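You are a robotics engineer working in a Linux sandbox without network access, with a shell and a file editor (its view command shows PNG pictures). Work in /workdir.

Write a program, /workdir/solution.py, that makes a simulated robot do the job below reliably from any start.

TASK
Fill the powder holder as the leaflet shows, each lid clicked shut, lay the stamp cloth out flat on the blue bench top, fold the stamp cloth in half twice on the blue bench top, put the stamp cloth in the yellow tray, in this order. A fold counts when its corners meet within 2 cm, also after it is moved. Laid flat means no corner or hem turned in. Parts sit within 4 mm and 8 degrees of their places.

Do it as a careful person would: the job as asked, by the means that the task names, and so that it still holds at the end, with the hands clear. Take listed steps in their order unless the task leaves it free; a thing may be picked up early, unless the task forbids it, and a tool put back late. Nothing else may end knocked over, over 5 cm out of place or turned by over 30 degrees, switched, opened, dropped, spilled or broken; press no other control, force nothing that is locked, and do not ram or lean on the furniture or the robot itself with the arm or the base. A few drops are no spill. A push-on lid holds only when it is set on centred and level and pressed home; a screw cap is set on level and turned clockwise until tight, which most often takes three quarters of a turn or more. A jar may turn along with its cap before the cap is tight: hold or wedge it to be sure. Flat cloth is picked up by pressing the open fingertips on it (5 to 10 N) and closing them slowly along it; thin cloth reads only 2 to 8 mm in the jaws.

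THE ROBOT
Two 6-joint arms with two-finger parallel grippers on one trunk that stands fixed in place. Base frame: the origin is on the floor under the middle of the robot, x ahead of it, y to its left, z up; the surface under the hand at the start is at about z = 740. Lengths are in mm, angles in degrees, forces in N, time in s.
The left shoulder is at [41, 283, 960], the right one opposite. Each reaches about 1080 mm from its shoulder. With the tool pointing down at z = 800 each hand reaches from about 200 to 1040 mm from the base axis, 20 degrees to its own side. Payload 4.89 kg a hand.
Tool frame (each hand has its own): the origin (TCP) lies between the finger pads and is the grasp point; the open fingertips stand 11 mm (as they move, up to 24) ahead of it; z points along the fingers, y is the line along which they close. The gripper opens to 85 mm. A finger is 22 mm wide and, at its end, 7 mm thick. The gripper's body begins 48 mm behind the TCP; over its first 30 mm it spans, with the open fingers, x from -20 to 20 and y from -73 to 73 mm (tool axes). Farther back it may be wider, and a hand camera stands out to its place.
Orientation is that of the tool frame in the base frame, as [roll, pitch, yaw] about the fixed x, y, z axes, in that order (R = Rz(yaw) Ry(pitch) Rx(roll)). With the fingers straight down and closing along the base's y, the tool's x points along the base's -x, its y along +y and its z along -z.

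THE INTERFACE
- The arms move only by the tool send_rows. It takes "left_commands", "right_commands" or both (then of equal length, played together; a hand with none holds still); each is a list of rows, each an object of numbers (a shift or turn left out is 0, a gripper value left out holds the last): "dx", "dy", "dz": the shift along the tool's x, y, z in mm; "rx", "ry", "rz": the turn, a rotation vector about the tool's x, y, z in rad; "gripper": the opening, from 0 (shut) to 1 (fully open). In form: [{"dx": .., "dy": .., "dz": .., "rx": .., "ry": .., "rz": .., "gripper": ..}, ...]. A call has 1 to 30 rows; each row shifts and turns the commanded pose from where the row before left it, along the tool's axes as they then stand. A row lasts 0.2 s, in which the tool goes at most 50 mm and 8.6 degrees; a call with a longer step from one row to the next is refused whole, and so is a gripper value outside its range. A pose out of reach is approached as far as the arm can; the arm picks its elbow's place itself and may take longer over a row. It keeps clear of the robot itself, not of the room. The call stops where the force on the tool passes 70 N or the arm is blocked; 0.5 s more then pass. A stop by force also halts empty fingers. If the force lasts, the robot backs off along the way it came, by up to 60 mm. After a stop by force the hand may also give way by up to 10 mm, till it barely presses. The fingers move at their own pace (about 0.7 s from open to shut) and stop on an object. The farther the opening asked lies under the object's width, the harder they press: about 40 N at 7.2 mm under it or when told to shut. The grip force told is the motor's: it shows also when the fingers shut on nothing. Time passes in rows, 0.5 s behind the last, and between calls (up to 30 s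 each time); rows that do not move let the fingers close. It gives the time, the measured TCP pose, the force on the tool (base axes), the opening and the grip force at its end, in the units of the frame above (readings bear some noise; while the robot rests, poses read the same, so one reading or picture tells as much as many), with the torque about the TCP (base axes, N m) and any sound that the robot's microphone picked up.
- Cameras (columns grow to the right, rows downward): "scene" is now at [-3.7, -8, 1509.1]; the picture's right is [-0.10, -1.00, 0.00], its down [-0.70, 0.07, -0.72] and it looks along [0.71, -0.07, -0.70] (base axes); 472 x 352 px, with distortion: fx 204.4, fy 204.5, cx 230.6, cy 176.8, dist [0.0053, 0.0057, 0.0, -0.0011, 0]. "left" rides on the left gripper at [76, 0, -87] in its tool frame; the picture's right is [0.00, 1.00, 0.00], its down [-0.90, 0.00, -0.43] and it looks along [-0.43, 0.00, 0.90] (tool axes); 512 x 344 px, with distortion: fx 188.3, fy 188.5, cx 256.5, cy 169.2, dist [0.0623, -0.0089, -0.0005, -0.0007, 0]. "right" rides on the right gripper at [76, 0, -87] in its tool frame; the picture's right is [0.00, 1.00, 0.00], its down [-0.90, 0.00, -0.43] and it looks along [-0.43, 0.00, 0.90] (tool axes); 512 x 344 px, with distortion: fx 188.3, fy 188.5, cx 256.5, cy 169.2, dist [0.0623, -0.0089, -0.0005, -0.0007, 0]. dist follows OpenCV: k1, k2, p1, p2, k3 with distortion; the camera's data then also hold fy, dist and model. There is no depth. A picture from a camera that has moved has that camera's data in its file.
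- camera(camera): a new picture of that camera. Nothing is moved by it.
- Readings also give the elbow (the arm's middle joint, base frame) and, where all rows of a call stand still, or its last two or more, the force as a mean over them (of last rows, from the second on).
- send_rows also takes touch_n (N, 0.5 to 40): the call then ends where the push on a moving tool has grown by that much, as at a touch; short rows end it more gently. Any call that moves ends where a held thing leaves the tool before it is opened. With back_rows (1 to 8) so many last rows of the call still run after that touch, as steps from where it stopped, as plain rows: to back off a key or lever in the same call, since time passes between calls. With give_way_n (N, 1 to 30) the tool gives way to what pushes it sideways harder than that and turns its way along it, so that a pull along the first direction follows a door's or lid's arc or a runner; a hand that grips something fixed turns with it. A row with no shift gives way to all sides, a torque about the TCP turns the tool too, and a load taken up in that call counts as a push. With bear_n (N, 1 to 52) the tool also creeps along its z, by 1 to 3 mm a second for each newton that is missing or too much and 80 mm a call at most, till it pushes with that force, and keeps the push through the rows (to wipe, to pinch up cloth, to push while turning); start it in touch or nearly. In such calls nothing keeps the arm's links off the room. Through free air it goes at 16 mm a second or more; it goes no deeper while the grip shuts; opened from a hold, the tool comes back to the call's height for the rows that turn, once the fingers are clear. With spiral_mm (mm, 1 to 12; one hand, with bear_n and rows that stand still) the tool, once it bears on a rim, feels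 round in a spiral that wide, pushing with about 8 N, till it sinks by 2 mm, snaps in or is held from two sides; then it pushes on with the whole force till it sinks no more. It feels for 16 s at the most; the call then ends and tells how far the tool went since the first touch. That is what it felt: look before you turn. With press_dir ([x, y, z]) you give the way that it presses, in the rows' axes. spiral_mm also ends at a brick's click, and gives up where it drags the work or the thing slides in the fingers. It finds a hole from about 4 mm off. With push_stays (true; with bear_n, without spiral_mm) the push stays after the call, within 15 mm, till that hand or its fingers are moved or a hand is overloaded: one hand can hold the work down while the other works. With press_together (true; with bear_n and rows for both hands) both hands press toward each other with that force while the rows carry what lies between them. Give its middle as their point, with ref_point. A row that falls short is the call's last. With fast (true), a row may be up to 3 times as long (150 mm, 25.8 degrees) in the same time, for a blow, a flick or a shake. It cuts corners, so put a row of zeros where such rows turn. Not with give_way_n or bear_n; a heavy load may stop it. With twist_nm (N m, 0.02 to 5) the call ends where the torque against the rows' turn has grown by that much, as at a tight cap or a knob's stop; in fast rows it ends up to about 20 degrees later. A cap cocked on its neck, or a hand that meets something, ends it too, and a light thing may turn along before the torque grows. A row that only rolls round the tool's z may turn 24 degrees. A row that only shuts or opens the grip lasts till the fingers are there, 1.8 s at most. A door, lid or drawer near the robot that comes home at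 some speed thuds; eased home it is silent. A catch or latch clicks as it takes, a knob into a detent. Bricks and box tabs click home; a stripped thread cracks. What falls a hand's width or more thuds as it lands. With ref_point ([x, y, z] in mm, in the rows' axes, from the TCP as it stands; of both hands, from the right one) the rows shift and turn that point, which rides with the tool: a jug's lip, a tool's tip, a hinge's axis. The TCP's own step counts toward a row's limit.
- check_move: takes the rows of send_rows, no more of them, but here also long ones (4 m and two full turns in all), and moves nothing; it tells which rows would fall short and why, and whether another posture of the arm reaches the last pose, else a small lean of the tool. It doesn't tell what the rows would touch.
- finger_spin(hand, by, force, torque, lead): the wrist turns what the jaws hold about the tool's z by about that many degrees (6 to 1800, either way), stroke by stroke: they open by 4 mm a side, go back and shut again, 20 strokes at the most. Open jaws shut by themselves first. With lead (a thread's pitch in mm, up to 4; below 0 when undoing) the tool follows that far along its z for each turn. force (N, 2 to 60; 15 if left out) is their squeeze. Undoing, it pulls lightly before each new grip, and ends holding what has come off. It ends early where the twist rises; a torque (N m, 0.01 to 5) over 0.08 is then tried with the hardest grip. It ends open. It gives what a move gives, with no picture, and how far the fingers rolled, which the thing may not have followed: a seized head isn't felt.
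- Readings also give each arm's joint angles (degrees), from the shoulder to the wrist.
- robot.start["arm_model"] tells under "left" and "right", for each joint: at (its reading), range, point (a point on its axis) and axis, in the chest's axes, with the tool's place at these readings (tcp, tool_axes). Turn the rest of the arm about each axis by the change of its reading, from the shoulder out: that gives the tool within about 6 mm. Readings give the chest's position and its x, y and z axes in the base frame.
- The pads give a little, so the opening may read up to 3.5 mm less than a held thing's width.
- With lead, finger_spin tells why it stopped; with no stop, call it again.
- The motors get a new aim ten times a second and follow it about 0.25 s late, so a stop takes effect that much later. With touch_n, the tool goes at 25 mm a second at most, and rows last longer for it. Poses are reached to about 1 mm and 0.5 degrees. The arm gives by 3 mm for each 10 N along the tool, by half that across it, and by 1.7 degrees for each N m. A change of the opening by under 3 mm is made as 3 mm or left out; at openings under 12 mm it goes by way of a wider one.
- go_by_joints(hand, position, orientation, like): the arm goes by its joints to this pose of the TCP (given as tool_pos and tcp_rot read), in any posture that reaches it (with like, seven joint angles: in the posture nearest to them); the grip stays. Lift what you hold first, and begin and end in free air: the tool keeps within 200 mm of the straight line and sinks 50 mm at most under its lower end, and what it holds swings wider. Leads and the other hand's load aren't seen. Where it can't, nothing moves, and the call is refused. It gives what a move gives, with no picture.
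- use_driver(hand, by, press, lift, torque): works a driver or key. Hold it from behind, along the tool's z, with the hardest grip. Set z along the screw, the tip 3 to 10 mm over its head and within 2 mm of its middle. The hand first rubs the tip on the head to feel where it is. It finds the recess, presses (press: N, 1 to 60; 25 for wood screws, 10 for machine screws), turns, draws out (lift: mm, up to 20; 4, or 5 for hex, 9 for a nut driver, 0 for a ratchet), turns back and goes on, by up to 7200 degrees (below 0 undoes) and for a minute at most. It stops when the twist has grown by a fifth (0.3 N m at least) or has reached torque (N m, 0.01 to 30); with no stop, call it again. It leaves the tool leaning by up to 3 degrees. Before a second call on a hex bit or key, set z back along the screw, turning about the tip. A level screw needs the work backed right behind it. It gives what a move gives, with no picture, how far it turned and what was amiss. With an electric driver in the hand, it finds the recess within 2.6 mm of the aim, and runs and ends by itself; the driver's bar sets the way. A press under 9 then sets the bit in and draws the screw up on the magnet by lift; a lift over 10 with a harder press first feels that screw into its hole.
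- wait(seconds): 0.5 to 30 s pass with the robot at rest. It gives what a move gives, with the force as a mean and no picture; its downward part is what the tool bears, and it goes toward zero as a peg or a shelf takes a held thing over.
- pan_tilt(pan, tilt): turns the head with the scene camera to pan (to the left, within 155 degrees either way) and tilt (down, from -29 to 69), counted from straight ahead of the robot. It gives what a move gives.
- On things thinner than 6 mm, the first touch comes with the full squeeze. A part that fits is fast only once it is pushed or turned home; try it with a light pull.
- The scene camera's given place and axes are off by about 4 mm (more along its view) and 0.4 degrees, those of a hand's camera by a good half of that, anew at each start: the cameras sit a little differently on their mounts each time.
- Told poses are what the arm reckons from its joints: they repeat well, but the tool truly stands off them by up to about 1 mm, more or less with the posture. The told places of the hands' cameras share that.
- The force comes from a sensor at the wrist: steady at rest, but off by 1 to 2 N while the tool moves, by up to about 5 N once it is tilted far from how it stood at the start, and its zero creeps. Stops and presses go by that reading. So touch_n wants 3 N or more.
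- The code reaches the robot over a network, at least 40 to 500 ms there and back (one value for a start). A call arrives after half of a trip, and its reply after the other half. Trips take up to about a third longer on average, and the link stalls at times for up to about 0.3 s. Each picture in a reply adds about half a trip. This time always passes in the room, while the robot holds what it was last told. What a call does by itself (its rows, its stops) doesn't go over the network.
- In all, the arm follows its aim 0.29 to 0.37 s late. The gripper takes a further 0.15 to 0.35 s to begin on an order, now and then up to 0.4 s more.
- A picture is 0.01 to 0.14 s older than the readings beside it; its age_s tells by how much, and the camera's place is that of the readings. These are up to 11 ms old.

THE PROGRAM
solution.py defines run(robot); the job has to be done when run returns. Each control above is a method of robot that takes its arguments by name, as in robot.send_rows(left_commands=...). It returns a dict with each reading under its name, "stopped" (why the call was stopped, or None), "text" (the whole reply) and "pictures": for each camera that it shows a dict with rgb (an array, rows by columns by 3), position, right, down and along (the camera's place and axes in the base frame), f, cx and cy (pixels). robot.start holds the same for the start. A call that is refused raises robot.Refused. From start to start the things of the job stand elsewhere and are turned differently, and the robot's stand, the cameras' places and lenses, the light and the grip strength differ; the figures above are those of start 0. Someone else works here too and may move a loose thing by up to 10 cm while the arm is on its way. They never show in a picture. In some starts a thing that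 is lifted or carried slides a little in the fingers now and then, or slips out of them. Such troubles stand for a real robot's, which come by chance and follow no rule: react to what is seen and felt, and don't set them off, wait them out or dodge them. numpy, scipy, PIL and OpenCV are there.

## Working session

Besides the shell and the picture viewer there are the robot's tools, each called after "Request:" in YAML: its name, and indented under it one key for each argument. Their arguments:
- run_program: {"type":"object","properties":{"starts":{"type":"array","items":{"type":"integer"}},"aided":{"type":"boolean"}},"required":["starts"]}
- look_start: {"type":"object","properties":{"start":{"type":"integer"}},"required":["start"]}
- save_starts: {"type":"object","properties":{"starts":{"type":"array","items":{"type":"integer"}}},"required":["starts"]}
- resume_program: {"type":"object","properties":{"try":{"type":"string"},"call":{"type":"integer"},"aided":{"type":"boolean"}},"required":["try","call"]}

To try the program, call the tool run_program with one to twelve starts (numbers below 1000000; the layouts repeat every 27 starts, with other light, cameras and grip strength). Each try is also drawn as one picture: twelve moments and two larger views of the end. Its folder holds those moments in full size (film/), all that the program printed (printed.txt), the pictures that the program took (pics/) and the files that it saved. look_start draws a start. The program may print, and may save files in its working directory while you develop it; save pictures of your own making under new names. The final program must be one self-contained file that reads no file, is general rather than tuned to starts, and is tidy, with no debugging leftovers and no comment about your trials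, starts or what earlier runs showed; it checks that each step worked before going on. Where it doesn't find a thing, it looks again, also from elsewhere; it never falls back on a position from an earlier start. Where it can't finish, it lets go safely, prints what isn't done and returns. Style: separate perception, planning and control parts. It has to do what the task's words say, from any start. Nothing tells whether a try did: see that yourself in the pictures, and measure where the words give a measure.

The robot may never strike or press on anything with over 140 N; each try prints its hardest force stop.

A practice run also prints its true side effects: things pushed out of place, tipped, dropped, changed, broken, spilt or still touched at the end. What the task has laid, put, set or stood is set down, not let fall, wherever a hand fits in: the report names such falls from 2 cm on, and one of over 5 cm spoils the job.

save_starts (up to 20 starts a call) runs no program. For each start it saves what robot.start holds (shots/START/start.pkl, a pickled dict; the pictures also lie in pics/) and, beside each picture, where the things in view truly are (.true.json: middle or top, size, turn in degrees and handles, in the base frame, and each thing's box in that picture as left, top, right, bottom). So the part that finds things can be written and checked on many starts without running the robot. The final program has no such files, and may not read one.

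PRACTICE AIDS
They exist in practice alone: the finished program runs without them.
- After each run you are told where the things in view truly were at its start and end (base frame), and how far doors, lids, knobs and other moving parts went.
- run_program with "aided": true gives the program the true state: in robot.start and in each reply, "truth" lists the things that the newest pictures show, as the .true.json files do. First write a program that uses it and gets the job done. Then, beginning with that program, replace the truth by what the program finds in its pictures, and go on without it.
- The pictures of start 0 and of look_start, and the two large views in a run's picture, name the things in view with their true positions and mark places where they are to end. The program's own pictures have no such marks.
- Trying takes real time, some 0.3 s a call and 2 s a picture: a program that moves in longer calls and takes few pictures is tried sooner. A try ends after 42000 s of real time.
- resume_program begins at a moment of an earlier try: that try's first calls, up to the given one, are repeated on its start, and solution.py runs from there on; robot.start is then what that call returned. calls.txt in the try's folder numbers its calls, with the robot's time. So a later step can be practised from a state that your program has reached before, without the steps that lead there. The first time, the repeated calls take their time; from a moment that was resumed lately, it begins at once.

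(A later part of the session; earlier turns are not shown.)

Request:
run_program:
  starts: [642,643,644,645,646,647,648,649,650,651,652,653]
  aided: true

```text
start 642: the program ran to its end; ended at 859 s after 420 calls; force stops 0; side effects: none; picture: runs/024_start642/film.png
truly, at the start (base frame, mm): powder holder middle [946.0, -122.0, 749.0], turned 112.0 degrees; champagne powder jar middle [785.0, 164.0, 757.0], turned -97.0 degrees; white powder jar middle [647.0, 322.0, 757.0], turned 165.0 degrees; teal powder jar middle [737.0, 387.0, 757.0], turned 124.0 degrees; ruby powder jar middle [879.0, 182.0, 757.0], turned -55.0 degrees; anti static dabber middle [751.0, 30.0, 776.0], turned -108.0 degrees; powder brush middle [640.0, -38.0, 776.0], turned 96.0 degrees; gold jar lid middle [663.0, 52.0, 746.0], turned 133.0 degrees; white jar lid middle [884.0, 330.0, 746.0], turned -161.0 degrees; teal jar lid middle [651.0, 437.0, 746.0], turned 132.0 degrees; red jar lid middle [759.0, 269.0, 746.0], turned 146.0 degrees; stamp cloth middle [748.0, -110.0, 756.0], its own corners [[760.0, -41.0, 743.0], [822.0, -78.0, 741.0], [801.0, -237.0, 752.0], [634.0, -133.0, 741.0]], 34% lying open; blue bench top top [869.0, -75.0, 740.0], turned -90.0 degrees; cloth tray top [790.0, -438.0, 744.0], turned -97.0 degrees; yellow tray middle [790.0, -438.0, 751.0], turned -97.0 degrees
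truly, at the end (base frame, mm): powder holder middle [993.0, -187.0, 749.0], turned 80.0 degrees; champagne powder jar middle [963.0, -314.0, 762.0], turned -153.0 degrees; teal powder jar middle [984.0, -199.0, 762.0], turned 61.0 degrees; ruby powder jar middle [995.0, -142.0, 762.0], turned -94.0 degrees; anti static dabber middle [1002.0, -94.0, 781.0], turned -140.0 degrees; powder brush middle [1011.0, -51.0, 781.0], turned 78.0 degrees; gold jar lid middle [963.0, -314.0, 778.0], turned 78.0 degrees; white jar lid middle [974.0, -256.0, 778.0], turned 136.0 degrees; teal jar lid middle [984.0, -199.0, 778.0], turned 62.0 degrees; red jar lid middle [995.0, -142.0, 778.0], turned 99.0 degrees; stamp cloth middle [786.0, -446.0, 748.0], its own corners [[742.0, -367.0, 748.0], [737.0, -370.0, 746.0], [732.0, -370.0, 750.0], [741.0, -368.0, 750.0]], 27% lying open; blue bench top top [869.0, -75.0, 740.0], turned -90.0 degrees; cloth tray top [790.0, -438.0, 744.0], turned -97.0 degrees; yellow tray middle [790.0, -438.0, 751.0], turned -97.0 degrees
The job is done.

start 643: the program ran to its end; ended at 864 s after 365 calls; force stops 0; side effects: none; picture: runs/024_start643/film.png
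truly, at the start (base frame, mm): powder holder middle [960.0, -123.0, 749.0], turned -73.0 degrees; champagne powder jar middle [799.0, 81.0, 757.0], turned -115.0 degrees; white powder jar middle [633.0, 256.0, 757.0], turned 107.0 degrees; teal powder jar middle [879.0, 335.0, 757.0], turned -155.0 degrees; ruby powder jar middle [724.0, 138.0, 757.0], turned -43.0 degrees; anti static dabber middle [749.0, 494.0, 776.0], turned -18.0 degrees; powder brush middle [757.0, 321.0, 776.0], turned 156.0 degrees; gold jar lid middle [685.0, 386.0, 746.0], turned -19.0 degrees; white jar lid middle [741.0, 218.0, 746.0], turned -142.0 degrees; teal jar lid middle [825.0, 411.0, 746.0], turned 56.0 degrees; red jar lid middle [877.0, 127.0, 746.0], turned 56.0 degrees; stamp cloth middle [748.0, -110.0, 756.0], its own corners [[760.0, -41.0, 743.0], [822.0, -78.0, 741.0], [801.0, -237.0, 752.0], [634.0, -133.0, 741.0]], 34% lying open; blue bench top top [869.0, -75.0, 740.0], turned -90.0 degrees; cloth tray top [772.0, -431.0, 744.0], turned -79.0 degrees; yellow tray middle [772.0, -431.0, 751.0], turned -79.0 degrees
truly, at the end (base frame, mm): powder holder middle [999.0, -195.0, 749.0], turned -106.0 degrees; champagne powder jar middle [1040.0, -73.0, 762.0], turned -116.0 degrees; white powder jar middle [1025.0, -129.0, 762.0], turned 94.0 degrees; teal powder jar middle [1010.0, -184.0, 762.0], turned -180.0 degrees; anti static dabber middle [980.0, -288.0, 781.0], turned -63.0 degrees; powder brush middle [969.0, -330.0, 781.0], turned 119.0 degrees; gold jar lid middle [1040.0, -73.0, 778.0], turned -33.0 degrees; white jar lid middle [1025.0, -129.0, 778.0], turned -157.0 degrees; teal jar lid middle [1010.0, -184.0, 778.0], turned 26.0 degrees; red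 jar lid middle [994.0, -240.0, 778.0], turned 40.0 degrees; stamp cloth middle [773.0, -437.0, 749.0], its own corners [[689.0, -398.0, 745.0], [694.0, -396.0, 749.0], [699.0, -388.0, 750.0], [694.0, -391.0, 747.0]], 26% lying open; blue bench top top [869.0, -75.0, 740.0], turned -90.0 degrees; cloth tray top [772.0, -431.0, 744.0], turned -79.0 degrees; yellow tray middle [772.0, -431.0, 751.0], turned -79.0 degrees
Looking again, as the fingers missed.
The job is done.

start 644: the program ran to its end; ended at 950 s after 440 calls; force stops 0; side effects: none; picture: runs/024_start644/film.png
truly, at the start (base frame, mm): powder holder middle [975.0, -129.0, 749.0], turned -63.0 degrees; champagne powder jar middle [887.0, 130.0, 757.0], turned 68.0 degrees; white powder jar middle [761.0, 356.0, 757.0], turned -19.0 degrees; teal powder jar middle [782.0, 82.0, 757.0], turned -136.0 degrees; ruby powder jar middle [755.0, 479.0, 757.0], turned 40.0 degrees; anti static dabber middle [726.0, 187.0, 776.0], turned 9.0 degrees; powder brush middle [877.0, 223.0, 776.0], turned 72.0 degrees; gold jar lid middle [873.0, 318.0, 746.0], turned 2.0 degrees; white jar lid middle [692.0, 274.0, 746.0], turned 52.0 degrees; teal jar lid middle [673.0, 104.0, 746.0], turned -99.0 degrees; red jar lid middle [800.0, 169.0, 746.0], turned -47.0 degrees; stamp cloth middle [748.0, -110.0, 756.0], its own corners [[760.0, -41.0, 743.0], [822.0, -78.0, 741.0], [801.0, -237.0, 752.0], [634.0, -133.0, 741.0]], 34% lying open; blue bench top top [869.0, -75.0, 740.0], turned -90.0 degrees; cloth tray top [908.0, -429.0, 744.0], turned -87.0 degrees
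truly, at the end (base frame, mm): powder holder middle [1020.0, -132.0, 749.0], turned -105.0 degrees; champagne powder jar middle [1061.0, -9.0, 762.0], turned 152.0 degrees; white powder jar middle [1045.0, -66.0, 762.0], turned -44.0 degrees; teal powder jar middle [1031.0, -122.0, 762.0], turned -145.0 degrees; ruby powder jar middle [1016.0, -178.0, 762.0], turned 1.0 degrees; anti static dabber middle [1002.0, -225.0, 781.0], turned -13.0 degrees; powder brush middle [992.0, -266.0, 781.0], turned 65.0 degrees; gold jar lid middle [1061.0, -9.0, 778.0], turned -60.0 degrees; white jar lid middle [1045.0, -66.0, 778.0], turned 37.0 degrees; teal jar lid middle [1031.0, -122.0, 778.0], turned -111.0 degrees; red jar lid middle [1016.0, -178.0, 778.0], turned -64.0 degrees; stamp cloth middle [903.0, -429.0, 749.0], its own corners [[954.0, -351.0, 746.0], [955.0, -359.0, 756.0], [961.0, -362.0, 747.0], [959.0, -358.0, 746.0]], 27% lying open; blue bench top top [869.0, -75.0, 740.0], turned -90.0 degrees; cloth tray top [908.0, -429.0, 744.0], turned -87.0 degrees; yellow tray middle [908.0, -429.0, 751.0], turned -87.0 degrees
Looking again, as the gold lid does not go in.
Looking again, as the hand was stopped on its way.
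The job is done.

start 645: the program ran to its end; ended at 725 s after 355 calls; force stops 0; side effects: none; picture: runs/024_start645/film.png
truly, at the start (base frame, mm): powder holder middle [982.0, -45.0, 749.0], turned 50.0 degrees; champagne powder jar middle [671.0, 511.0, 757.0], turned 92.0 degrees; white powder jar middle [693.0, 292.0, 757.0], turned 8.0 degrees; teal powder jar middle [691.0, 107.0, 757.0], turned -88.0 degrees; ruby powder jar middle [805.0, 191.0, 757.0], turned 178.0 degrees; anti static dabber middle [785.0, 374.0, 776.0], turned 150.0 degrees; powder brush middle [686.0, 172.0, 776.0], turned -138.0 degrees; gold jar lid middle [793.0, 105.0, 746.0], turned -49.0 degrees; white jar lid middle [700.0, 406.0, 746.0], turned 156.0 degrees; teal jar lid middle [795.0, 527.0, 746.0], turned 46.0 degrees; red jar lid middle [887.0, 284.0, 746.0], turned -111.0 degrees; stamp cloth middle [748.0, -60.0, 756.0], its own corners [[760.0, 9.0, 743.0], [822.0, -28.0, 741.0], [801.0, -187.0, 752.0], [634.0, -83.0, 741.0]], 34% lying open; blue bench top top [869.0, -25.0, 740.0], turned -90.0 degrees; cloth tray top [861.0, -357.0, 744.0], turned -78.0 degrees; yellow tray middle [861.0, -357.0, 751.0], turned -78.0 degrees
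truly, at the end (base frame, mm): powder holder middle [1006.0, -48.0, 749.0], turned 83.0 degrees; champagne powder jar middle [984.0, -176.0, 762.0], turned 49.0 degrees; white powder jar middle [991.0, -118.0, 762.0], turned -4.0 degrees; teal powder jar middle [998.0, -61.0, 762.0], turned -79.0 degrees; ruby powder jar middle [1005.0, -3.0, 762.0], turned -175.0 degrees; anti static dabber middle [1010.0, 47.0, 781.0], turned 142.0 degrees; powder brush middle [1015.0, 89.0, 781.0], turned -123.0 degrees; gold jar lid middle [984.0, -176.0, 778.0], turned -48.0 degrees; white jar lid middle [991.0, -118.0, 778.0], turned 135.0 degrees; teal jar lid middle [998.0, -61.0, 778.0], turned 24.0 degrees; red jar lid middle [1005.0, -3.0, 778.0], turned -113.0 degrees; stamp cloth middle [856.0, -360.0, 750.0], its own corners [[904.0, -291.0, 747.0], [910.0, -301.0, 748.0], [930.0, -299.0, 748.0], [919.0, -286.0, 745.0]], 27% lying open; blue bench top top [869.0, -25.0, 740.0], turned -90.0 degrees; cloth tray top [861.0, -357.0, 744.0], turned -78.0 degrees; yellow tray middle [861.0, -357.0, 751.0], turned -78.0 degrees
Looking again, as the fingers missed.
The job is done.

start 646: the program ran to its end; ended at 675 s after 322 calls; force stops 0; side effects: none; picture: runs/024_start646/film.png
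truly, at the start (base frame, mm): powder holder middle [775.0, 97.0, 749.0], turned -1.0 degrees; champagne powder jar middle [844.0, 472.0, 757.0], turned 156.0 degrees; white powder jar middle [724.0, 408.0, 757.0], turned 5.0 degrees; teal powder jar middle [754.0, 215.0, 757.0], turned 6.0 degrees; ruby powder jar middle [754.0, 522.0, 757.0], turned -87.0 degrees; anti static dabber middle [1010.0, 14.0, 776.0], turned 83.0 degrees; powder brush middle [938.0, -33.0, 776.0], turned -147.0 degrees; gold jar lid middle [656.0, 327.0, 746.0], turned -62.0 degrees; white jar lid middle [859.0, 392.0, 746.0], turned 47.0 degrees; teal jar lid middle [758.0, 304.0, 746.0], turned 108.0 degrees; red jar lid middle [886.0, 196.0, 746.0], turned 44.0 degrees; stamp cloth middle [748.0, -60.0, 756.0], its own corners [[760.0, 9.0, 743.0], [822.0, -28.0, 741.0], [801.0, -187.0, 752.0], [634.0, -83.0, 741.0]], 34% lying open; blue bench top top [869.0, -25.0, 740.0], turned -90.0 degrees; cloth tray top [807.0, -367.0, 744.0], turned -89.0 degrees; powder leaflet middle [1039.0, 370.0, 873.0], turned -90.0 degrees; yellow tray middle [807.0, -367.0, 751.0], turned -89.0 degrees
truly, at the end (base frame, mm): powder holder middle [778.0, 412.0, 749.0], turned -57.0 degrees; champagne powder jar middle [713.0, 523.0, 762.0], turned 68.0 degrees; white powder jar middle [745.0, 474.0, 762.0], turned -75.0 degrees; teal powder jar middle [777.0, 426.0, 762.0], turned -57.0 degrees; ruby powder jar middle [809.0, 378.0, 762.0], turned -172.0 degrees; anti static dabber middle [836.0, 338.0, 781.0], turned 31.0 degrees; powder brush middle [860.0, 302.0, 781.0], turned 165.0 degrees; gold jar lid middle [713.0, 523.0, 778.0], turned -141.0 degrees; white jar lid middle [745.0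, 474.0, 778.0], turned -31.0 degrees; teal jar lid middle [777.0, 426.0, 778.0], turned 31.0 degrees; red jar lid middle [809.0, 378.0, 778.0], turned -19.0 degrees; stamp cloth middle [803.0, -370.0, 748.0], its own corners [[742.0, -301.0, 751.0], [747.0, -298.0, 752.0], [750.0, -299.0, 746.0], [748.0, -301.0, 745.0]], 27% lying open; blue bench top top [869.0, -25.0, 740.0], turned -90.0 degrees; cloth tray top [807.0, -367.0, 744.0], turned -89.0 degrees; yellow tray middle [807.0, -367.0, 751.0], turned -89.0 degrees
The job is done.

start 647: the program ran to its end; ended at 1076 s after 460 calls; force stops 0; side effects: none; picture: runs/024_start647/film.png
truly, at the start (base frame, mm): powder holder middle [986.0, -57.0, 749.0], turned 136.0 degrees; champagne powder jar middle [925.0, 138.0, 757.0], turned -15.0 degrees; white powder jar middle [746.0, 112.0, 757.0], turned 152.0 degrees; teal powder jar middle [784.0, 344.0, 757.0], turned -12.0 degrees; ruby powder jar middle [738.0, 188.0, 757.0], turned -66.0 degrees; anti static dabber middle [905.0, 504.0, 776.0], turned 97.0 degrees; powder brush middle [690.0, 448.0, 776.0], turned 81.0 degrees; gold jar lid middle [654.0, 307.0, 746.0], turned -43.0 degrees; white jar lid middle [662.0, 150.0, 746.0], turned 158.0 degrees; teal jar lid middle [730.0, 524.0, 746.0], turned 152.0 degrees; red jar lid middle [823.0, 422.0, 746.0], turned -171.0 degrees; stamp cloth middle [748.0, -10.0, 756.0], its own corners [[760.0, 59.0, 743.0], [822.0, 22.0, 741.0], [801.0, -137.0, 752.0], [634.0, -33.0, 741.0]], 34% lying open; blue bench top top [869.0, 25.0, 740.0], turned -90.0 degrees; cloth tray top [744.0, -343.0, 744.0], turned -81.0 degrees; yellow tray middle [744.0, -343.0, 751.0],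 turned -81.0 degrees
truly, at the end (base frame, mm): powder holder middle [1041.0, -63.0, 749.0], turned 74.0 degrees; champagne powder jar middle [999.0, -186.0, 762.0], turned -37.0 degrees; white powder jar middle [1015.0, -130.0, 762.0], turned 137.0 degrees; teal powder jar middle [1031.0, -74.0, 762.0], turned -43.0 degrees; ruby powder jar middle [1047.0, -19.0, 762.0], turned -81.0 degrees; anti static dabber middle [1060.0, 29.0, 781.0], turned 67.0 degrees; powder brush middle [1073.0, 70.0, 781.0], turned 51.0 degrees; gold jar lid middle [999.0, -186.0, 778.0], turned -73.0 degrees; white jar lid middle [1015.0, -130.0, 778.0], turned 136.0 degrees; teal jar lid middle [1031.0, -74.0, 778.0], turned 114.0 degrees; red jar lid middle [1047.0, -19.0, 778.0], turned 159.0 degrees; stamp cloth middle [741.0, 17.0, 745.0], its own corners [[600.0, -89.0, 741.0], [606.0, 68.0, 741.0], [890.0, 99.0, 741.0], [797.0, -70.0, 749.0]], 69% lying open; blue bench top top [869.0, 25.0, 740.0], turned -90.0 degrees; cloth tray top [744.0, -343.0, 744.0], turned -81.0 degrees; powder leaflet middle [1038.0, 414.0, 873.0], turned -88.0 degrees; yellow tray middle [744.0, -343.0, 751.0], turned -81.0 degrees
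Not done: lay the cloth flat, fold it, fold it again, put it in the tray.

start 648: the program ran to its end; ended at 783 s after 370 calls; force stops 0; side effects: none; picture: runs/024_start648/film.png
truly, at the start (base frame, mm): powder holder middle [955.0, -74.0, 749.0], turned -79.0 degrees; champagne powder jar middle [674.0, 254.0, 757.0], turned 85.0 degrees; white powder jar middle [888.0, 189.0, 757.0], turned -171.0 degrees; teal powder jar middle [818.0, 186.0, 757.0], turned -174.0 degrees; ruby powder jar middle [852.0, 288.0, 757.0], turned -60.0 degrees; anti static dabber middle [742.0, 183.0, 776.0], turned -162.0 degrees; powder brush middle [639.0, 392.0, 776.0], turned 37.0 degrees; gold jar lid middle [897.0, 397.0, 746.0], turned -177.0 degrees; white jar lid middle [772.0, 82.0, 746.0], turned 94.0 degrees; teal jar lid middle [707.0, 441.0, 746.0], turned -73.0 degrees; red jar lid middle [770.0, 259.0, 746.0], turned 154.0 degrees; stamp cloth middle [747.0, -94.0, 753.0], its own corners [[764.0, -11.0, 741.0], [824.0, -54.0, 741.0], [821.0, -214.0, 741.0], [594.0, -141.0, 741.0]], 45% lying open; blue bench top top [869.0, -75.0, 740.0], turned -90.0 degrees; cloth tray top [895.0, -431.0, 744.0], turned -95.0 degrees; yellow tray middle [895.0, -431.0, 751.0], turned -95.0 degrees
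truly, at the end (base frame, mm): powder holder middle [1011.0, -157.0, 749.0], turned -119.0 degrees; champagne powder jar middle [1080.0, -48.0, 762.0], turned 62.0 degrees; white powder jar middle [1052.0, -98.0, 762.0], turned 166.0 degrees; teal powder jar middle [1024.0, -149.0, 762.0], turned 155.0 degrees; ruby powder jar middle [996.0, -200.0, 762.0], turned -98.0 degrees; anti static dabber middle [970.0, -243.0, 781.0], turned 160.0 degrees; powder brush middle [949.0, -280.0, 781.0], turned -24.0 degrees; gold jar lid middle [1080.0, -48.0, 778.0], turned 145.0 degrees; white jar lid middle [1052.0, -98.0, 778.0], turned 78.0 degrees; teal jar lid middle [1024.0, -149.0, 778.0], turned -96.0 degrees; red jar lid middle [996.0, -200.0, 778.0], turned 116.0 degrees; stamp cloth middle [893.0, -427.0, 748.0], its own corners [[952.0, -356.0, 746.0], [956.0, -366.0, 750.0], [960.0, -366.0, 747.0], [958.0, -361.0, 747.0]], 27% lying open; blue bench top top [869.0, -75.0, 740.0], turned -90.0 degrees; cloth tray top [895.0, -431.0, 744.0], turned -95.0 degrees; yellow tray middle [895.0, -431.0, 751.0], turned -95.0 degrees
The job is done.

start 649: the program ran to its end; ended at 738 s after 327 calls; force stops 0; side effects: none; picture: runs/024_start649/film.png
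truly, at the start (base frame, mm): powder holder middle [940.0, -97.0, 749.0], turned -86.0 degrees; champagne powder jar middle [805.0, 61.0, 757.0], turned -83.0 degrees; white powder jar middle [741.0, 266.0, 757.0], turned 2.0 degrees; teal powder jar middle [637.0, -1.0, 757.0], turned -8.0 degrees; ruby powder jar middle [654.0, 269.0, 757.0], turned 154.0 degrees; anti static dabber middle [897.0, 417.0, 776.0], turned 131.0 degrees; powder brush middle [730.0, 103.0, 776.0], turned 90.0 degrees; gold jar lid middle [879.0, 214.0, 746.0], turned 72.0 degrees; white jar lid middle [833.0, 303.0, 746.0], turned -144.0 degrees; teal jar lid middle [627.0, 414.0, 746.0], turned -121.0 degrees; red jar lid middle [705.0, 383.0, 746.0], turned 11.0 degrees; stamp cloth middle [742.0, -139.0, 752.0], its own corners [[759.0, -54.0, 741.0], [819.0, -97.0, 741.0], [806.0, -270.0, 741.0], [609.0, -161.0, 741.0]], 46% lying open; blue bench top top [869.0, -75.0, 740.0], turned -90.0 degrees; cloth tray top [787.0, -451.0, 744.0], turned -113.0 degrees; yellow tray middle [787.0, -451.0, 751.0], turned -113.0 degrees
truly, at the end (base frame, mm): powder holder middle [991.0, -136.0, 749.0], turned -93.0 degrees; champagne powder jar middle [1007.0, -8.0, 762.0], turned -83.0 degrees; white powder jar middle [1003.0, -66.0, 762.0], turned -22.0 degrees; teal powder jar middle [999.0, -124.0, 762.0], turned -7.0 degrees; ruby powder jar middle [995.0, -182.0, 762.0], turned 122.0 degrees; anti static dabber middle [992.0, -231.0, 781.0], turned 93.0 degrees; powder brush middle [988.0, -273.0, 781.0], turned 60.0 degrees; gold jar lid middle [1007.0, -8.0, 778.0], turned 58.0 degrees; white jar lid middle [1003.0, -66.0, 778.0], turned -167.0 degrees; teal jar lid middle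 [999.0, -124.0, 778.0], turned -160.0 degrees; red jar lid middle [995.0, -182.0, 778.0], turned -28.0 degrees; stamp cloth middle [780.0, -451.0, 748.0], its own corners [[869.0, -425.0, 750.0], [869.0, -433.0, 751.0], [871.0, -438.0, 750.0], [867.0, -432.0, 745.0]], 27% lying open; blue bench top top [869.0, -75.0, 740.0], turned -90.0 degrees; cloth tray top [787.0, -451.0, 744.0], turned -113.0 degrees; yellow tray middle [787.0, -451.0, 751.0], turned -113.0 degrees
The job is done.

start 650: the program ran to its end; ended at 1029 s after 491 calls; force stops 0; side effects: none; picture: runs/024_start650/film.png
truly, at the start (base frame, mm): powder holder middle [931.0, -106.0, 749.0], turned 83.0 degrees; champagne powder jar middle [664.0, 135.0, 757.0], turned 100.0 degrees; white powder jar middle [780.0, 495.0, 757.0], turned 106.0 degrees; teal powder jar middle [720.0, 221.0, 757.0], turned -62.0 degrees; ruby powder jar middle [798.0, 254.0, 757.0], turned 148.0 degrees; anti static dabber middle [849.0, 447.0, 776.0], turned 2.0 degrees; powder brush middle [871.0, 169.0, 776.0], turned -76.0 degrees; gold jar lid middle [710.0, 57.0, 746.0], turned -58.0 degrees; white jar lid middle [863.0, 356.0, 746.0], turned -163.0 degrees; teal jar lid middle [693.0, 317.0, 746.0], turned -139.0 degrees; red jar lid middle [819.0, 51.0, 746.0], turned -60.0 degrees; stamp cloth middle [738.0, -131.0, 758.0], its own corners [[742.0, -59.0, 741.0], [821.0, -75.0, 741.0], [804.0, -245.0, 741.0], [646.0, -168.0, 741.0]], 34% lying open; blue bench top top [869.0, -75.0, 740.0], turned -90.0 degrees; cloth tray top [870.0, -459.0, 744.0], turned -67.0 degrees; yellow tray middle [870.0, -459.0, 751.0], turned -67.0 degrees
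truly, at the end (base frame, mm): powder holder middle [1017.0, -168.0, 749.0], turned 67.0 degrees; champagne powder jar middle [961.0, -285.0, 762.0], turned 54.0 degrees; white powder jar middle [983.0, -232.0, 762.0], turned 46.0 degrees; teal powder jar middle [1005.0, -178.0, 762.0], turned -99.0 degrees; ruby powder jar middle [1027.0, -125.0, 762.0], turned 117.0 degrees; anti static dabber middle [1046.0, -79.0, 781.0], turned -44.0 degrees; powder brush middle [1062.0, -40.0, 781.0], turned -100.0 degrees; gold jar lid middle [961.0, -285.0, 778.0], turned -97.0 degrees; white jar lid middle [983.0, -232.0, 778.0], turned 150.0 degrees; teal jar lid middle [1005.0, -178.0, 778.0], turned 175.0 degrees; red jar lid middle [1027.0, -125.0, 778.0], turned -106.0 degrees; stamp cloth middle [800.0, 15.0, 743.0], its own corners [[657.0, 127.0, 741.0], [676.0, -112.0, 741.0], [851.0, -97.0, 741.0], [867.0, 135.0, 741.0]], 81% lying open; blue bench top top [869.0, -75.0, 740.0], turned -90.0 degrees; cloth tray top [870.0, -459.0, 744.0], turned -67.0 degrees; powder leaflet middle [1043.0, 325.0, 873.0], turned -90.0 degrees; yellow tray middle [870.0, -459.0, 751.0], turned -67.0 degrees
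Looking again, as the fingers missed the cloth.
Not done: lay the cloth flat, fold it, fold it again, put it in the tray.

start 651: the program ran to its end; ended at 728 s after 360 calls; force stops 0; side effects: none; picture: runs/024_start651/film.png
truly, at the start (base frame, mm): powder holder middle [988.0, -119.0, 749.0], turned -109.0 degrees; champagne powder jar middle [879.0, 239.0, 757.0], turned 128.0 degrees; white powder jar middle [758.0, 338.0, 757.0], turned -137.0 degrees; teal powder jar middle [647.0, 134.0, 757.0], turned 59.0 degrees; ruby powder jar middle [745.0, 462.0, 757.0], turned 150.0 degrees; anti static dabber middle [818.0, 246.0, 776.0], turned -10.0 degrees; powder brush middle [890.0, 327.0, 776.0], turned -151.0 degrees; gold jar lid middle [666.0, 384.0, 746.0], turned -114.0 degrees; white jar lid middle [777.0, 105.0, 746.0], turned 163.0 degrees; teal jar lid middle [674.0, 243.0, 746.0], turned 117.0 degrees; red jar lid middle [746.0, 202.0, 746.0], turned -180.0 degrees; stamp cloth middle [724.0, -159.0, 755.0], its own corners [[732.0, -82.0, 742.0], [814.0, -104.0, 741.0], [791.0, -271.0, 746.0], [588.0, -231.0, 756.0]], 38% lying open; blue bench top top [869.0, -75.0, 740.0], turned -90.0 degrees; cloth tray top [786.0, -443.0, 744.0], turned -94.0 degrees; yellow tray middle [786.0, -443.0, 751.0], turned -94.0 degrees
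truly, at the end (base frame, mm): powder holder middle [776.0, 394.0, 749.0], turned -38.0 degrees; champagne powder jar middle [679.0, 480.0, 762.0], turned 168.0 degrees; white powder jar middle [725.0, 444.0, 762.0], turned -104.0 degrees; teal powder jar middle [770.0, 409.0, 762.0], turned 107.0 degrees; ruby powder jar middle [816.0, 372.0, 762.0], turned 154.0 degrees; anti static dabber middle [854.0, 342.0, 781.0], turned 16.0 degrees; powder brush middle [888.0, 315.0, 781.0], turned -133.0 degrees; gold jar lid middle [679.0, 480.0, 778.0], turned -81.0 degrees; white jar lid middle [725.0, 444.0, 778.0], turned -149.0 degrees; teal jar lid middle [770.0, 409.0, 778.0], turned 152.0 degrees; red jar lid middle [816.0, 372.0, 778.0], turned -147.0 degrees; stamp cloth middle [784.0, -452.0, 748.0], its own corners [[715.0, -394.0, 745.0], [720.0, -390.0, 758.0], [721.0, -385.0, 752.0], [721.0, -387.0, 746.0]], 26% lying open; blue bench top top [869.0, -75.0, 740.0], turned -90.0 degrees; cloth tray top [786.0, -443.0, 744.0], turned -94.0 degrees; yellow tray middle [786.0, -443.0, 751.0], turned -94.0 degrees
Looking again, as the fingers missed.
The job is done.

start 652: the program ran to its end; ended at 1213 s after 519 calls; force stops 0; side effects: none; picture: runs/024_start652/film.png
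truly, at the start (base frame, mm): powder holder middle [1027.0, -204.0, 749.0], turned -122.0 degrees; champagne powder jar middle [904.0, 37.0, 757.0], turned -37.0 degrees; white powder jar middle [772.0, 130.0, 757.0], turned 51.0 degrees; teal powder jar middle [870.0, 205.0, 757.0], turned -130.0 degrees; ruby powder jar middle [799.0, 218.0, 757.0], turned 4.0 degrees; anti static dabber middle [714.0, 22.0, 776.0], turned 94.0 degrees; powder brush middle [889.0, 280.0, 776.0], turned -179.0 degrees; gold jar lid middle [790.0, -65.0, 746.0], turned 84.0 degrees; white jar lid middle [801.0, 28.0, 746.0], turned 34.0 degrees; teal jar lid middle [817.0, 363.0, 746.0], turned -122.0 degrees; red jar lid middle [716.0, 229.0, 746.0], turned -52.0 degrees; stamp cloth middle [782.0, -192.0, 755.0], its own corners [[784.0, -119.0, 741.0], [859.0, -151.0, 741.0], [867.0, -294.0, 753.0], [663.0, -228.0, 777.0]], 35% lying open; blue bench top top [919.0, -175.0, 740.0], turned -90.0 degrees; cloth tray top [900.0, -529.0, 744.0], turned -90.0 degrees; yellow tray middle [900.0, -529.0, 751.0], turned -90.0 degrees
truly, at the end (base frame, mm): powder holder middle [1053.0, -385.0, 749.0], turned -62.0 degrees; champagne powder jar middle [998.0, -268.0, 762.0], turned -46.0 degrees; white powder jar middle [1026.0, -319.0, 762.0], turned 35.0 degrees; teal powder jar middle [1053.0, -370.0, 762.0], turned -161.0 degrees; ruby powder jar middle [1081.0, -421.0, 762.0], turned -26.0 degrees; anti static dabber middle [1104.0, -465.0, 781.0], turned 72.0 degrees; powder brush middle [1125.0, -502.0, 781.0], turned 111.0 degrees; gold jar lid middle [998.0, -268.0, 778.0], turned 99.0 degrees; white jar lid middle [1026.0, -319.0, 778.0], turned 26.0 degrees; teal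 jar lid middle [1053.0, -370.0, 778.0], turned -152.0 degrees; red jar lid middle [1081.0, -421.0, 778.0], turned -83.0 degrees; stamp cloth middle [820.0, 63.0, 742.0], its own corners [[876.0, 212.0, 743.0], [872.0, 213.0, 743.0], [886.0, -79.0, 742.0], [877.0, -84.0, 741.0]], 51% lying open; blue bench top top [919.0, -175.0, 740.0], turned -90.0 degrees; cloth tray top [900.0, -529.0, 744.0], turned -90.0 degrees; powder leaflet middle [1094.0, 216.0, 873.0], turned -91.0 degrees
Not done: lay the cloth flat, fold it, fold it again, put it in the tray.

start 653: the program ran to its end; ended at 1106 s after 446 calls; force stops 0; side effects: none; picture: runs/024_start653/film.png
truly, at the start (base frame, mm): powder holder middle [972.0, -106.0, 749.0], turned 85.0 degrees; champagne powder jar middle [748.0, 27.0, 757.0], turned -71.0 degrees; white powder jar middle [801.0, 133.0, 757.0], turned -67.0 degrees; teal powder jar middle [889.0, 196.0, 757.0], turned -16.0 degrees; ruby powder jar middle [735.0, 321.0, 757.0], turned 67.0 degrees; anti static dabber middle [810.0, 215.0, 776.0], turned 60.0 degrees; powder brush middle [835.0, 313.0, 776.0], turned -100.0 degrees; gold jar lid middle [653.0, 302.0, 746.0], turned 110.0 degrees; white jar lid middle [716.0, 217.0, 746.0], turned 39.0 degrees; teal jar lid middle [666.0, 435.0, 746.0], turned 78.0 degrees; red jar lid middle [876.0, 62.0, 746.0], turned 15.0 degrees; stamp cloth middle [748.0, -110.0, 756.0], its own corners [[760.0, -41.0, 743.0], [822.0, -78.0, 741.0], [801.0, -237.0, 752.0], [634.0, -133.0, 741.0]], 34% lying open; blue bench top top [869.0, -75.0, 740.0], turned -90.0 degrees; cloth tray top [843.0, -450.0, 744.0], turned -79.0 degrees
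truly, at the end (base frame, mm): powder holder middle [1040.0, -106.0, 749.0], turned 73.0 degrees; champagne powder jar middle [995.0, -227.0, 762.0], turned -81.0 degrees; white powder jar middle [1012.0, -171.0, 762.0], turned -79.0 degrees; teal powder jar middle [1030.0, -116.0, 762.0], turned -29.0 degrees; ruby powder jar middle [1046.0, -60.0, 762.0], turned 47.0 degrees; anti static dabber middle [1061.0, -14.0, 781.0], turned 48.0 degrees; powder brush middle [1075.0, 27.0, 781.0], turned -111.0 degrees; gold jar lid middle [995.0, -227.0, 778.0], turned 84.0 degrees; white jar lid middle [1012.0, -171.0, 778.0], turned 18.0 degrees; teal jar lid middle [1030.0, -116.0, 778.0], turned 44.0 degrees; red jar lid middle [1046.0, -60.0, 778.0], turned 11.0 degrees; stamp cloth middle [782.0, 22.0, 746.0], its own corners [[658.0, -120.0, 744.0], [895.0, -117.0, 745.0], [914.0, 114.0, 741.0], [668.0, 113.0, 741.0]], 85% lying open; blue bench top top [869.0, -75.0, 740.0], turned -90.0 degrees; cloth tray top [841.0, -157.0, 744.0], turned -132.0 degrees; yellow tray middle [841.0, -157.0, 751.0], turned -132.0 degrees; powder leaflet middle [1039.0, 320.0, 873.0], turned -90.0 degrees
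Not done: lay the cloth flat, fold it, fold it again, put it in the tray.
```

```bash
cd /workdir && cat dev/cl.sh && for s in 647 650; do echo "== $s"; dev/cl.sh 024 $s | cut -c1-210; done
```

```text
#!/bin/bash
# cloth part of logs: dev/cl.sh RUN START...
r=$1; shift; for s in "$@"; do echo == $s; sed -n '/CLOTH line/,$p' /workdir/runs/${r}_start$s/log.txt | grep -v -E '^  File|^    [a-z~^ ]|Traceback|^END|^$|^survey|^CLOTH|Runtime' | sed -E 's/ e -?[0-9.]+$//; s/ p[0-9]+ t/ t/; s/\.0\b//g; s/, /,/g; s/ open / o/; s/ top / h/' | cut -c1-${W:-200}; done
== 647
== 647
L00 t468 0.322 [214,132,69,209] g58 | [[160,59,3],[222,22,1],[201,-137,12],[34,-33,1]] o0.34 h60 d [72,160,197,156,200,195]
  pinch ('heap',[[221,32],[188,-122]],[[-6,0],[133,0]])
  trail [6,2.9] 
L01 t510 0.702 [243,150,301,245] g20 | [[109,205,1],[220,103,1],[250,-103,10],[19,-75,1]] o0.72 h36 d [150,208,232,294,338,268]
LAY_BY_HEM
L02 t528 0.919 [274,237,284,246] g29 | [[-21,205,-7],[182,139,2],[214,-86,9],[-26,-80,-1]] o0.92 h15 d [213,227,240,285,374,302]
  take 65 [2,1.6] [-1,1]
  trail [1.6,1.6] 
L03 t560 0.999 [295,244,296,246] g4 | [[247,164,3],[2,151,3],[14,-144,1],[260,-129,1]] o1 h7 d [245,295,246,293,386,380]
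  gaps [1.5,3.7,2.3,3.9]
SMOOTH 3.6
L04 t600 0.999 [294,244,297,246] g4 | [[247,164,3],[2,151,3],[14,-144,1],[260,-129,1]] o1 h7 d [245,295,246,293,386,380]
FOLD
L05 t616 0.988 [295,243,295,243] g5 | [[229,154,3],[-17,152,-2],[-15,-143,-11],[227,-141,1]] o0.98 h6 d [246,295,242,295,384,381]
  take 65 [1.6,9.2] [-2,0]
  end [212,133,10,-20,1.6] [213,-127,10,-20,2]
L06 t638 0.504 [296,122,302,122] g8 | [[228,152,2],[224,151,4],[233,-139,8],[230,-143,1]] o0.52 h14 d [4,290,8,295,291,294]
FOLD
  shove [-190,-141] 90
L07 t652 0.494 [289,122,300,121] g6 | [[-22,83,-5],[-22,78,-3],[265,75,7],[269,71,1]] o0.51 h14 d [5,287,8,291,287,291]
  take 65 [2.3,2.3] [3,2]
  end [246,51,10,-11,2.3] [238,-24,8,-10,2.3]
L08 t677 0.257 [148,126,149,126] g5 | [[273,69,9],[274,65,8],[275,72,2],[278,70,1]] o0.26 h16 d [4,9,3,9,7,9]
STOW
  shove [-154,-6] 4
L09 t697 0.256 [147,126,147,126] g7 | [[117,72,9],[118,68,8],[119,76,2],[121,73,1]] o0.26 h16 d [4,10,3,9,8,9]
  entry 9 len 126 148 [-81,-0,0] [-81,-0,28]
  take 65 [8.1] [-1]
   hang [[8,76],[15,49],[0,54],[-18,55]] [-105,-131,-132,-125] 3.2
   laid [[103,78],[128,52],[128,51],[120,54]] [-12,-4,-11,-12] 3.6
  end [89,-355,17,-29,3.6]
L10 t731 0.259 [145,142,160,115] g29 | [[178,-262,5],[207,-283,13],[207,-284,6],[199,-283,5]] o0.28 h25 d [36,7,8,29,36,11]
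  pinch ('corner',[[183,-303]],[[33,0]])
  trail [44.5,5.6] 
L11 t772 0.322 [227,93,248,121] g52 | [[325,-53,2],[343,-77,12],[341,-73,1],[140,8,3]] o0.34 h30 d [31,11,216,194,25,220]
  pinch ('heap',[[144,-19],[323,-85]],[[-78,10],[1,10]])
  trail [2,4] 
L12 t816 0.516 [291,193,262,88] g27 | [[282,-93,1],[247,-118,1],[63,100,3],[217,178,10]] o0.54 h30 d [43,285,172,278,291,297]
LAY_BY_HEM
L13 t835 0.591 [309,240,271,72] g35 | [[82,-166,1],[49,-165,1],[-19,110,-5],[214,84,1]] o0.61 h26 d [33,283,234,282,293,298]
  take 65 [1.6,2.3] [1,3]
  trail [1.6,2.3] 
L14 t873 0.665 [306,226,293,105] g13 | [[210,-193,1],[217,-114,16],[277,159,22],[88,73,1]] o0.68 h22 d [80,279,208,292,358,227]
  pinch ('hem',[[276,126],[116,42]],[[3,0],[24,10]])
  trail [3.6,2.9] 
L15 t916 0.664 [231,195,249,205] g15 | [[34,-95,1],[52,49,1],[247,103,19],[229,-101,3]] o0.67 h35 d [145,203,205,195,291,232]
  pinch ('hem',[[264,-69],[48,-58]],[[-20,10],[-1,20]])
  trail [3.2,10.8] 
L16 t956 0.797 [230,231,278,226] g30 | [[289,-118,1],[69,-121,10],[104,168,3],[291,71,19]] o0.8 h29 d [220,291,211,189,340,293]
LAY_BY_HEM
L17 t974 0.776 [241,203,263,244] g23 | [[216,-93,1],[-24,-121,3],[-11,169,-15],[169,89,10]] o0.79 h30 d [241,290,198,188,347,285]
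  take 65 [2.3,1.6] [1,1]
  trail [2.3,1.6] 
L18 t1007 0.860 [291,216,293,213] g8 | [[15,-116,1],[199,-128,26],[222,157,17],[36,172,5]] o0.86 h26 d [186,286,186,288,342,342]
  pinch ('heap',[[225,140],[52,151]],[[30,-10],[-29,10]])
  trail [2.9,2.3] 
L19 t1051 0.734 [246,207,270,206] g22 | [[19,-115,1],[8,57,1],[288,106,17],[213,-78,9]] o0.73 h31 d [172,284,198,197,348,245]
  pinch ('hem',[[20,59],[269,95]],[[4,20],[-9,20]])
== 650
== 650
L00 t398 0.319 [217,125,106,174] g44 | [[142,-59,1],[221,-75,1],[204,-245,1],[46,-169,1]] o0.34 h59 d [80,170,175,146,196,198]
  pinch ('heap',[[207,-80],[181,-229]],[[2,0],[144,0]])
  trail [3.6,2.4] 
L01 t435 0.588 [252,96,275,254] g35 | [[153,145,47],[240,139,1],[251,-117,15],[20,-68,4]] o0.61 h47 d [98,256,236,254,281,302]
  pinch ('hem',[[229,-90],[41,-38]],[[18,10],[-10,20]])
  trail [3.6,2.4] 
L02 t475 0.848 [247,243,265,238] g8 | [[10,-96,1],[39,143,9],[256,137,1],[279,-83,1]] o0.86 h18 d [240,217,221,269,338,329]
LAY_BY_HEM
L03 t489 0.866 [271,241,254,240] g9 | [[-19,-96,-8],[-14,143,-10],[213,154,1],[247,-62,1]] o0.89 h12 d [239,227,218,268,341,332]
   TROUBLE ('the fingers missed the cloth',)  pic 52
L04 t520 0.867 [269,240,255,242] g8 | [[-18,-97,-8],[-14,143,-10],[213,154,1],[247,-62,1]] o0.89 h12 d [240,227,218,267,341,332]
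  shove [45,0] 0
L05 t532 0.840 [252,243,249,241] g8 | [[22,-96,1],[25,143,9],[245,152,1],[279,-62,1]] o0.87 h15 d [239,220,216,259,333,326]
  pinch ('hem',[[39,112],[257,114]],[[-1,20],[18,20]])
  trail [2,3.6] [2,2]
L06 t571 0.854 [280,216,297,214] g21 | [[63,166,1],[289,129,6],[266,-138,1],[64,-122,17]] o0.87 h30 d [229,268,203,288,365,337]
LAY_BY_HEM
L07 t586 0.968 [286,243,295,242] g9 | [[-18,164,-8],[223,149,7],[216,-139,1],[-19,-120,16]] o0.98 h16 d [241,288,236,285,382,361]
  take 65 [1.6,2] [-1,3]
  trail [1.6,2] 
L08 t616 0.992 [292,245,297,243] g6 | [[241,160,3],[-2,143,1],[12,-153,1],[257,-132,1]] o1 h8 d [243,296,245,292,387,377]
  gaps [1.9,6.4,4.1,4.8]
SMOOTH 3.6
L09 t653 0.991 [291,244,297,244] g5 | [[241,160,3],[-3,143,1],[12,-153,1],[257,-132,1]] o1 h7 d [244,296,245,292,387,378]
FOLD
L10 t668 0.991 [293,243,295,245] g6 | [[229,147,3],[-14,141,-5],[-19,-153,1],[228,-148,1]] o1 h5 d [243,294,247,295,389,376]
  take 65 [1.6,1.6] [1,2]
  end [211,125,8,-20,1.6] [212,-130,8,-20,1.6]
L11 t690 0.499 [297,121,300,120] g5 | [[233,146,3],[217,145,8],[220,-148,12],[228,-148,1]] o0.54 h16 d [16,293,13,294,294,293]
FOLD
  shove [-194,-136] 90
L12 t705 0.496 [290,123,300,121] g4 | [[-24,86,-6],[-26,68,-1],[267,59,10],[267,66,1]] o0.51 h16 d [18,293,11,291,292,293]
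  shove [4,-10] 3
L13 t716 0.492 [292,123,289,122] g7 | [[-25,74,-5],[-25,56,0],[268,60,11],[268,67,1]] o0.51 h16 d [18,293,12,293,293,293]
  take 65 [2.4,2.4] [2,2]
  end [237,50,9,-11,2.4] [234,-26,11,-11,2.8]
L14 t738 0.255 [147,119,149,130] g4 | [[264,67,6],[264,50,6],[275,63,8],[274,70,1]] o0.27 h32 d [17,17,9,11,11,22]
STOW
  shove [-154,2] -2
L15 t757 0.256 [147,121,149,130] g4 | [[112,69,5],[113,51,6],[124,63,7],[123,69,1]] o0.27 h33 d [18,16,8,11,13,21]
  entry 114 len 127 148 [24,-0,0] [24,0,18]
  take 65 [3.6] [2]
   hang [[19,64],[11,43],[9,47],[0,57]] [-111,-115,-138,-132] 3.6
   laid [[104,71],[107,50],[127,53],[122,61]] [-13,-8,-6,-13] 3.6
  end [293,-512,18,-18,3.6]
L16 t790 0.260 [150,129,159,119] g15 | [[183,-447,5],[201,-435,10],[190,-419,12],[185,-425,5]] o0.28 h31 d [22,19,10,22,29,19]
  pinch ('corner',[[216,-440]],[[-26,0]])
  trail [44,2.4] 
L17 t824 0.276 [188,135,252,84] g41 | [[263,-96,8],[189,-39,7],[99,-75,1],[106,-43,12]] o0.29 h40 d [93,97,34,165,165,83]
  pinch ('corner',[[165,-36]],[[-74,0]])
  trail [2.4,44] 
L18 t858 0.233 [139,113,168,126] g27 | [[231,16,1],[310,78,6],[149,110,1],[268,94,35]] o0.23 h55 d [100,164,124,92,124,53]
  pinch ('corner',[[173,90]],[[-38,0]])
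  trail [3.2,44.4] 
L19 t892 0.348 [237,76,248,150] g42 | [[154,33,1],[214,124,1],[291,115,28],[220,111,12]] o0.36 h37 d [109,82,72,102,161,18]
  pinch None
BRING_NEAR
  shove [-82,-82] 0
L20 t905 0.344 [242,79,229,146] g20 | [[83,-46,5],[134,42,1],[206,35,25],[140,30,6]] o0.35 h33 d [101,76,68,95,148,14]
  pinch ('heap',[[241,7],[59,-49]],[[-33,0],[65,10]])
  trail [3.2,2.4] 
L21 t946 0.516 [270,83,242,227] g17 | [[232,-84,3],[48,-21,8],[167,112,11],[113,53,1]] o0.52 h25 d [194,178,80,181,206,98]
LAY_BY_HEM
L22 t964 0.543 [280,79,241,250] g15 | [[182,6,3],[-20,-54,6],[-6,124,10],[0,40,1]] o0.55 h23 d [210,178,84,185,222,96]
  take 65 [2.4,2] [0,2]
  trail [2.4,2] 
L23 t995 0.812 [231,239,255,244] g7 | [[69,-119,1],[307,-103,1],[294,72,1],[51,101,6]] o0.82 h17 d [238,175,244,220,295,327]
  pinch ('hem',[[69,104],[285,98]],[[0,20],[16,20]])
  trail [3.2,3.2] 
```

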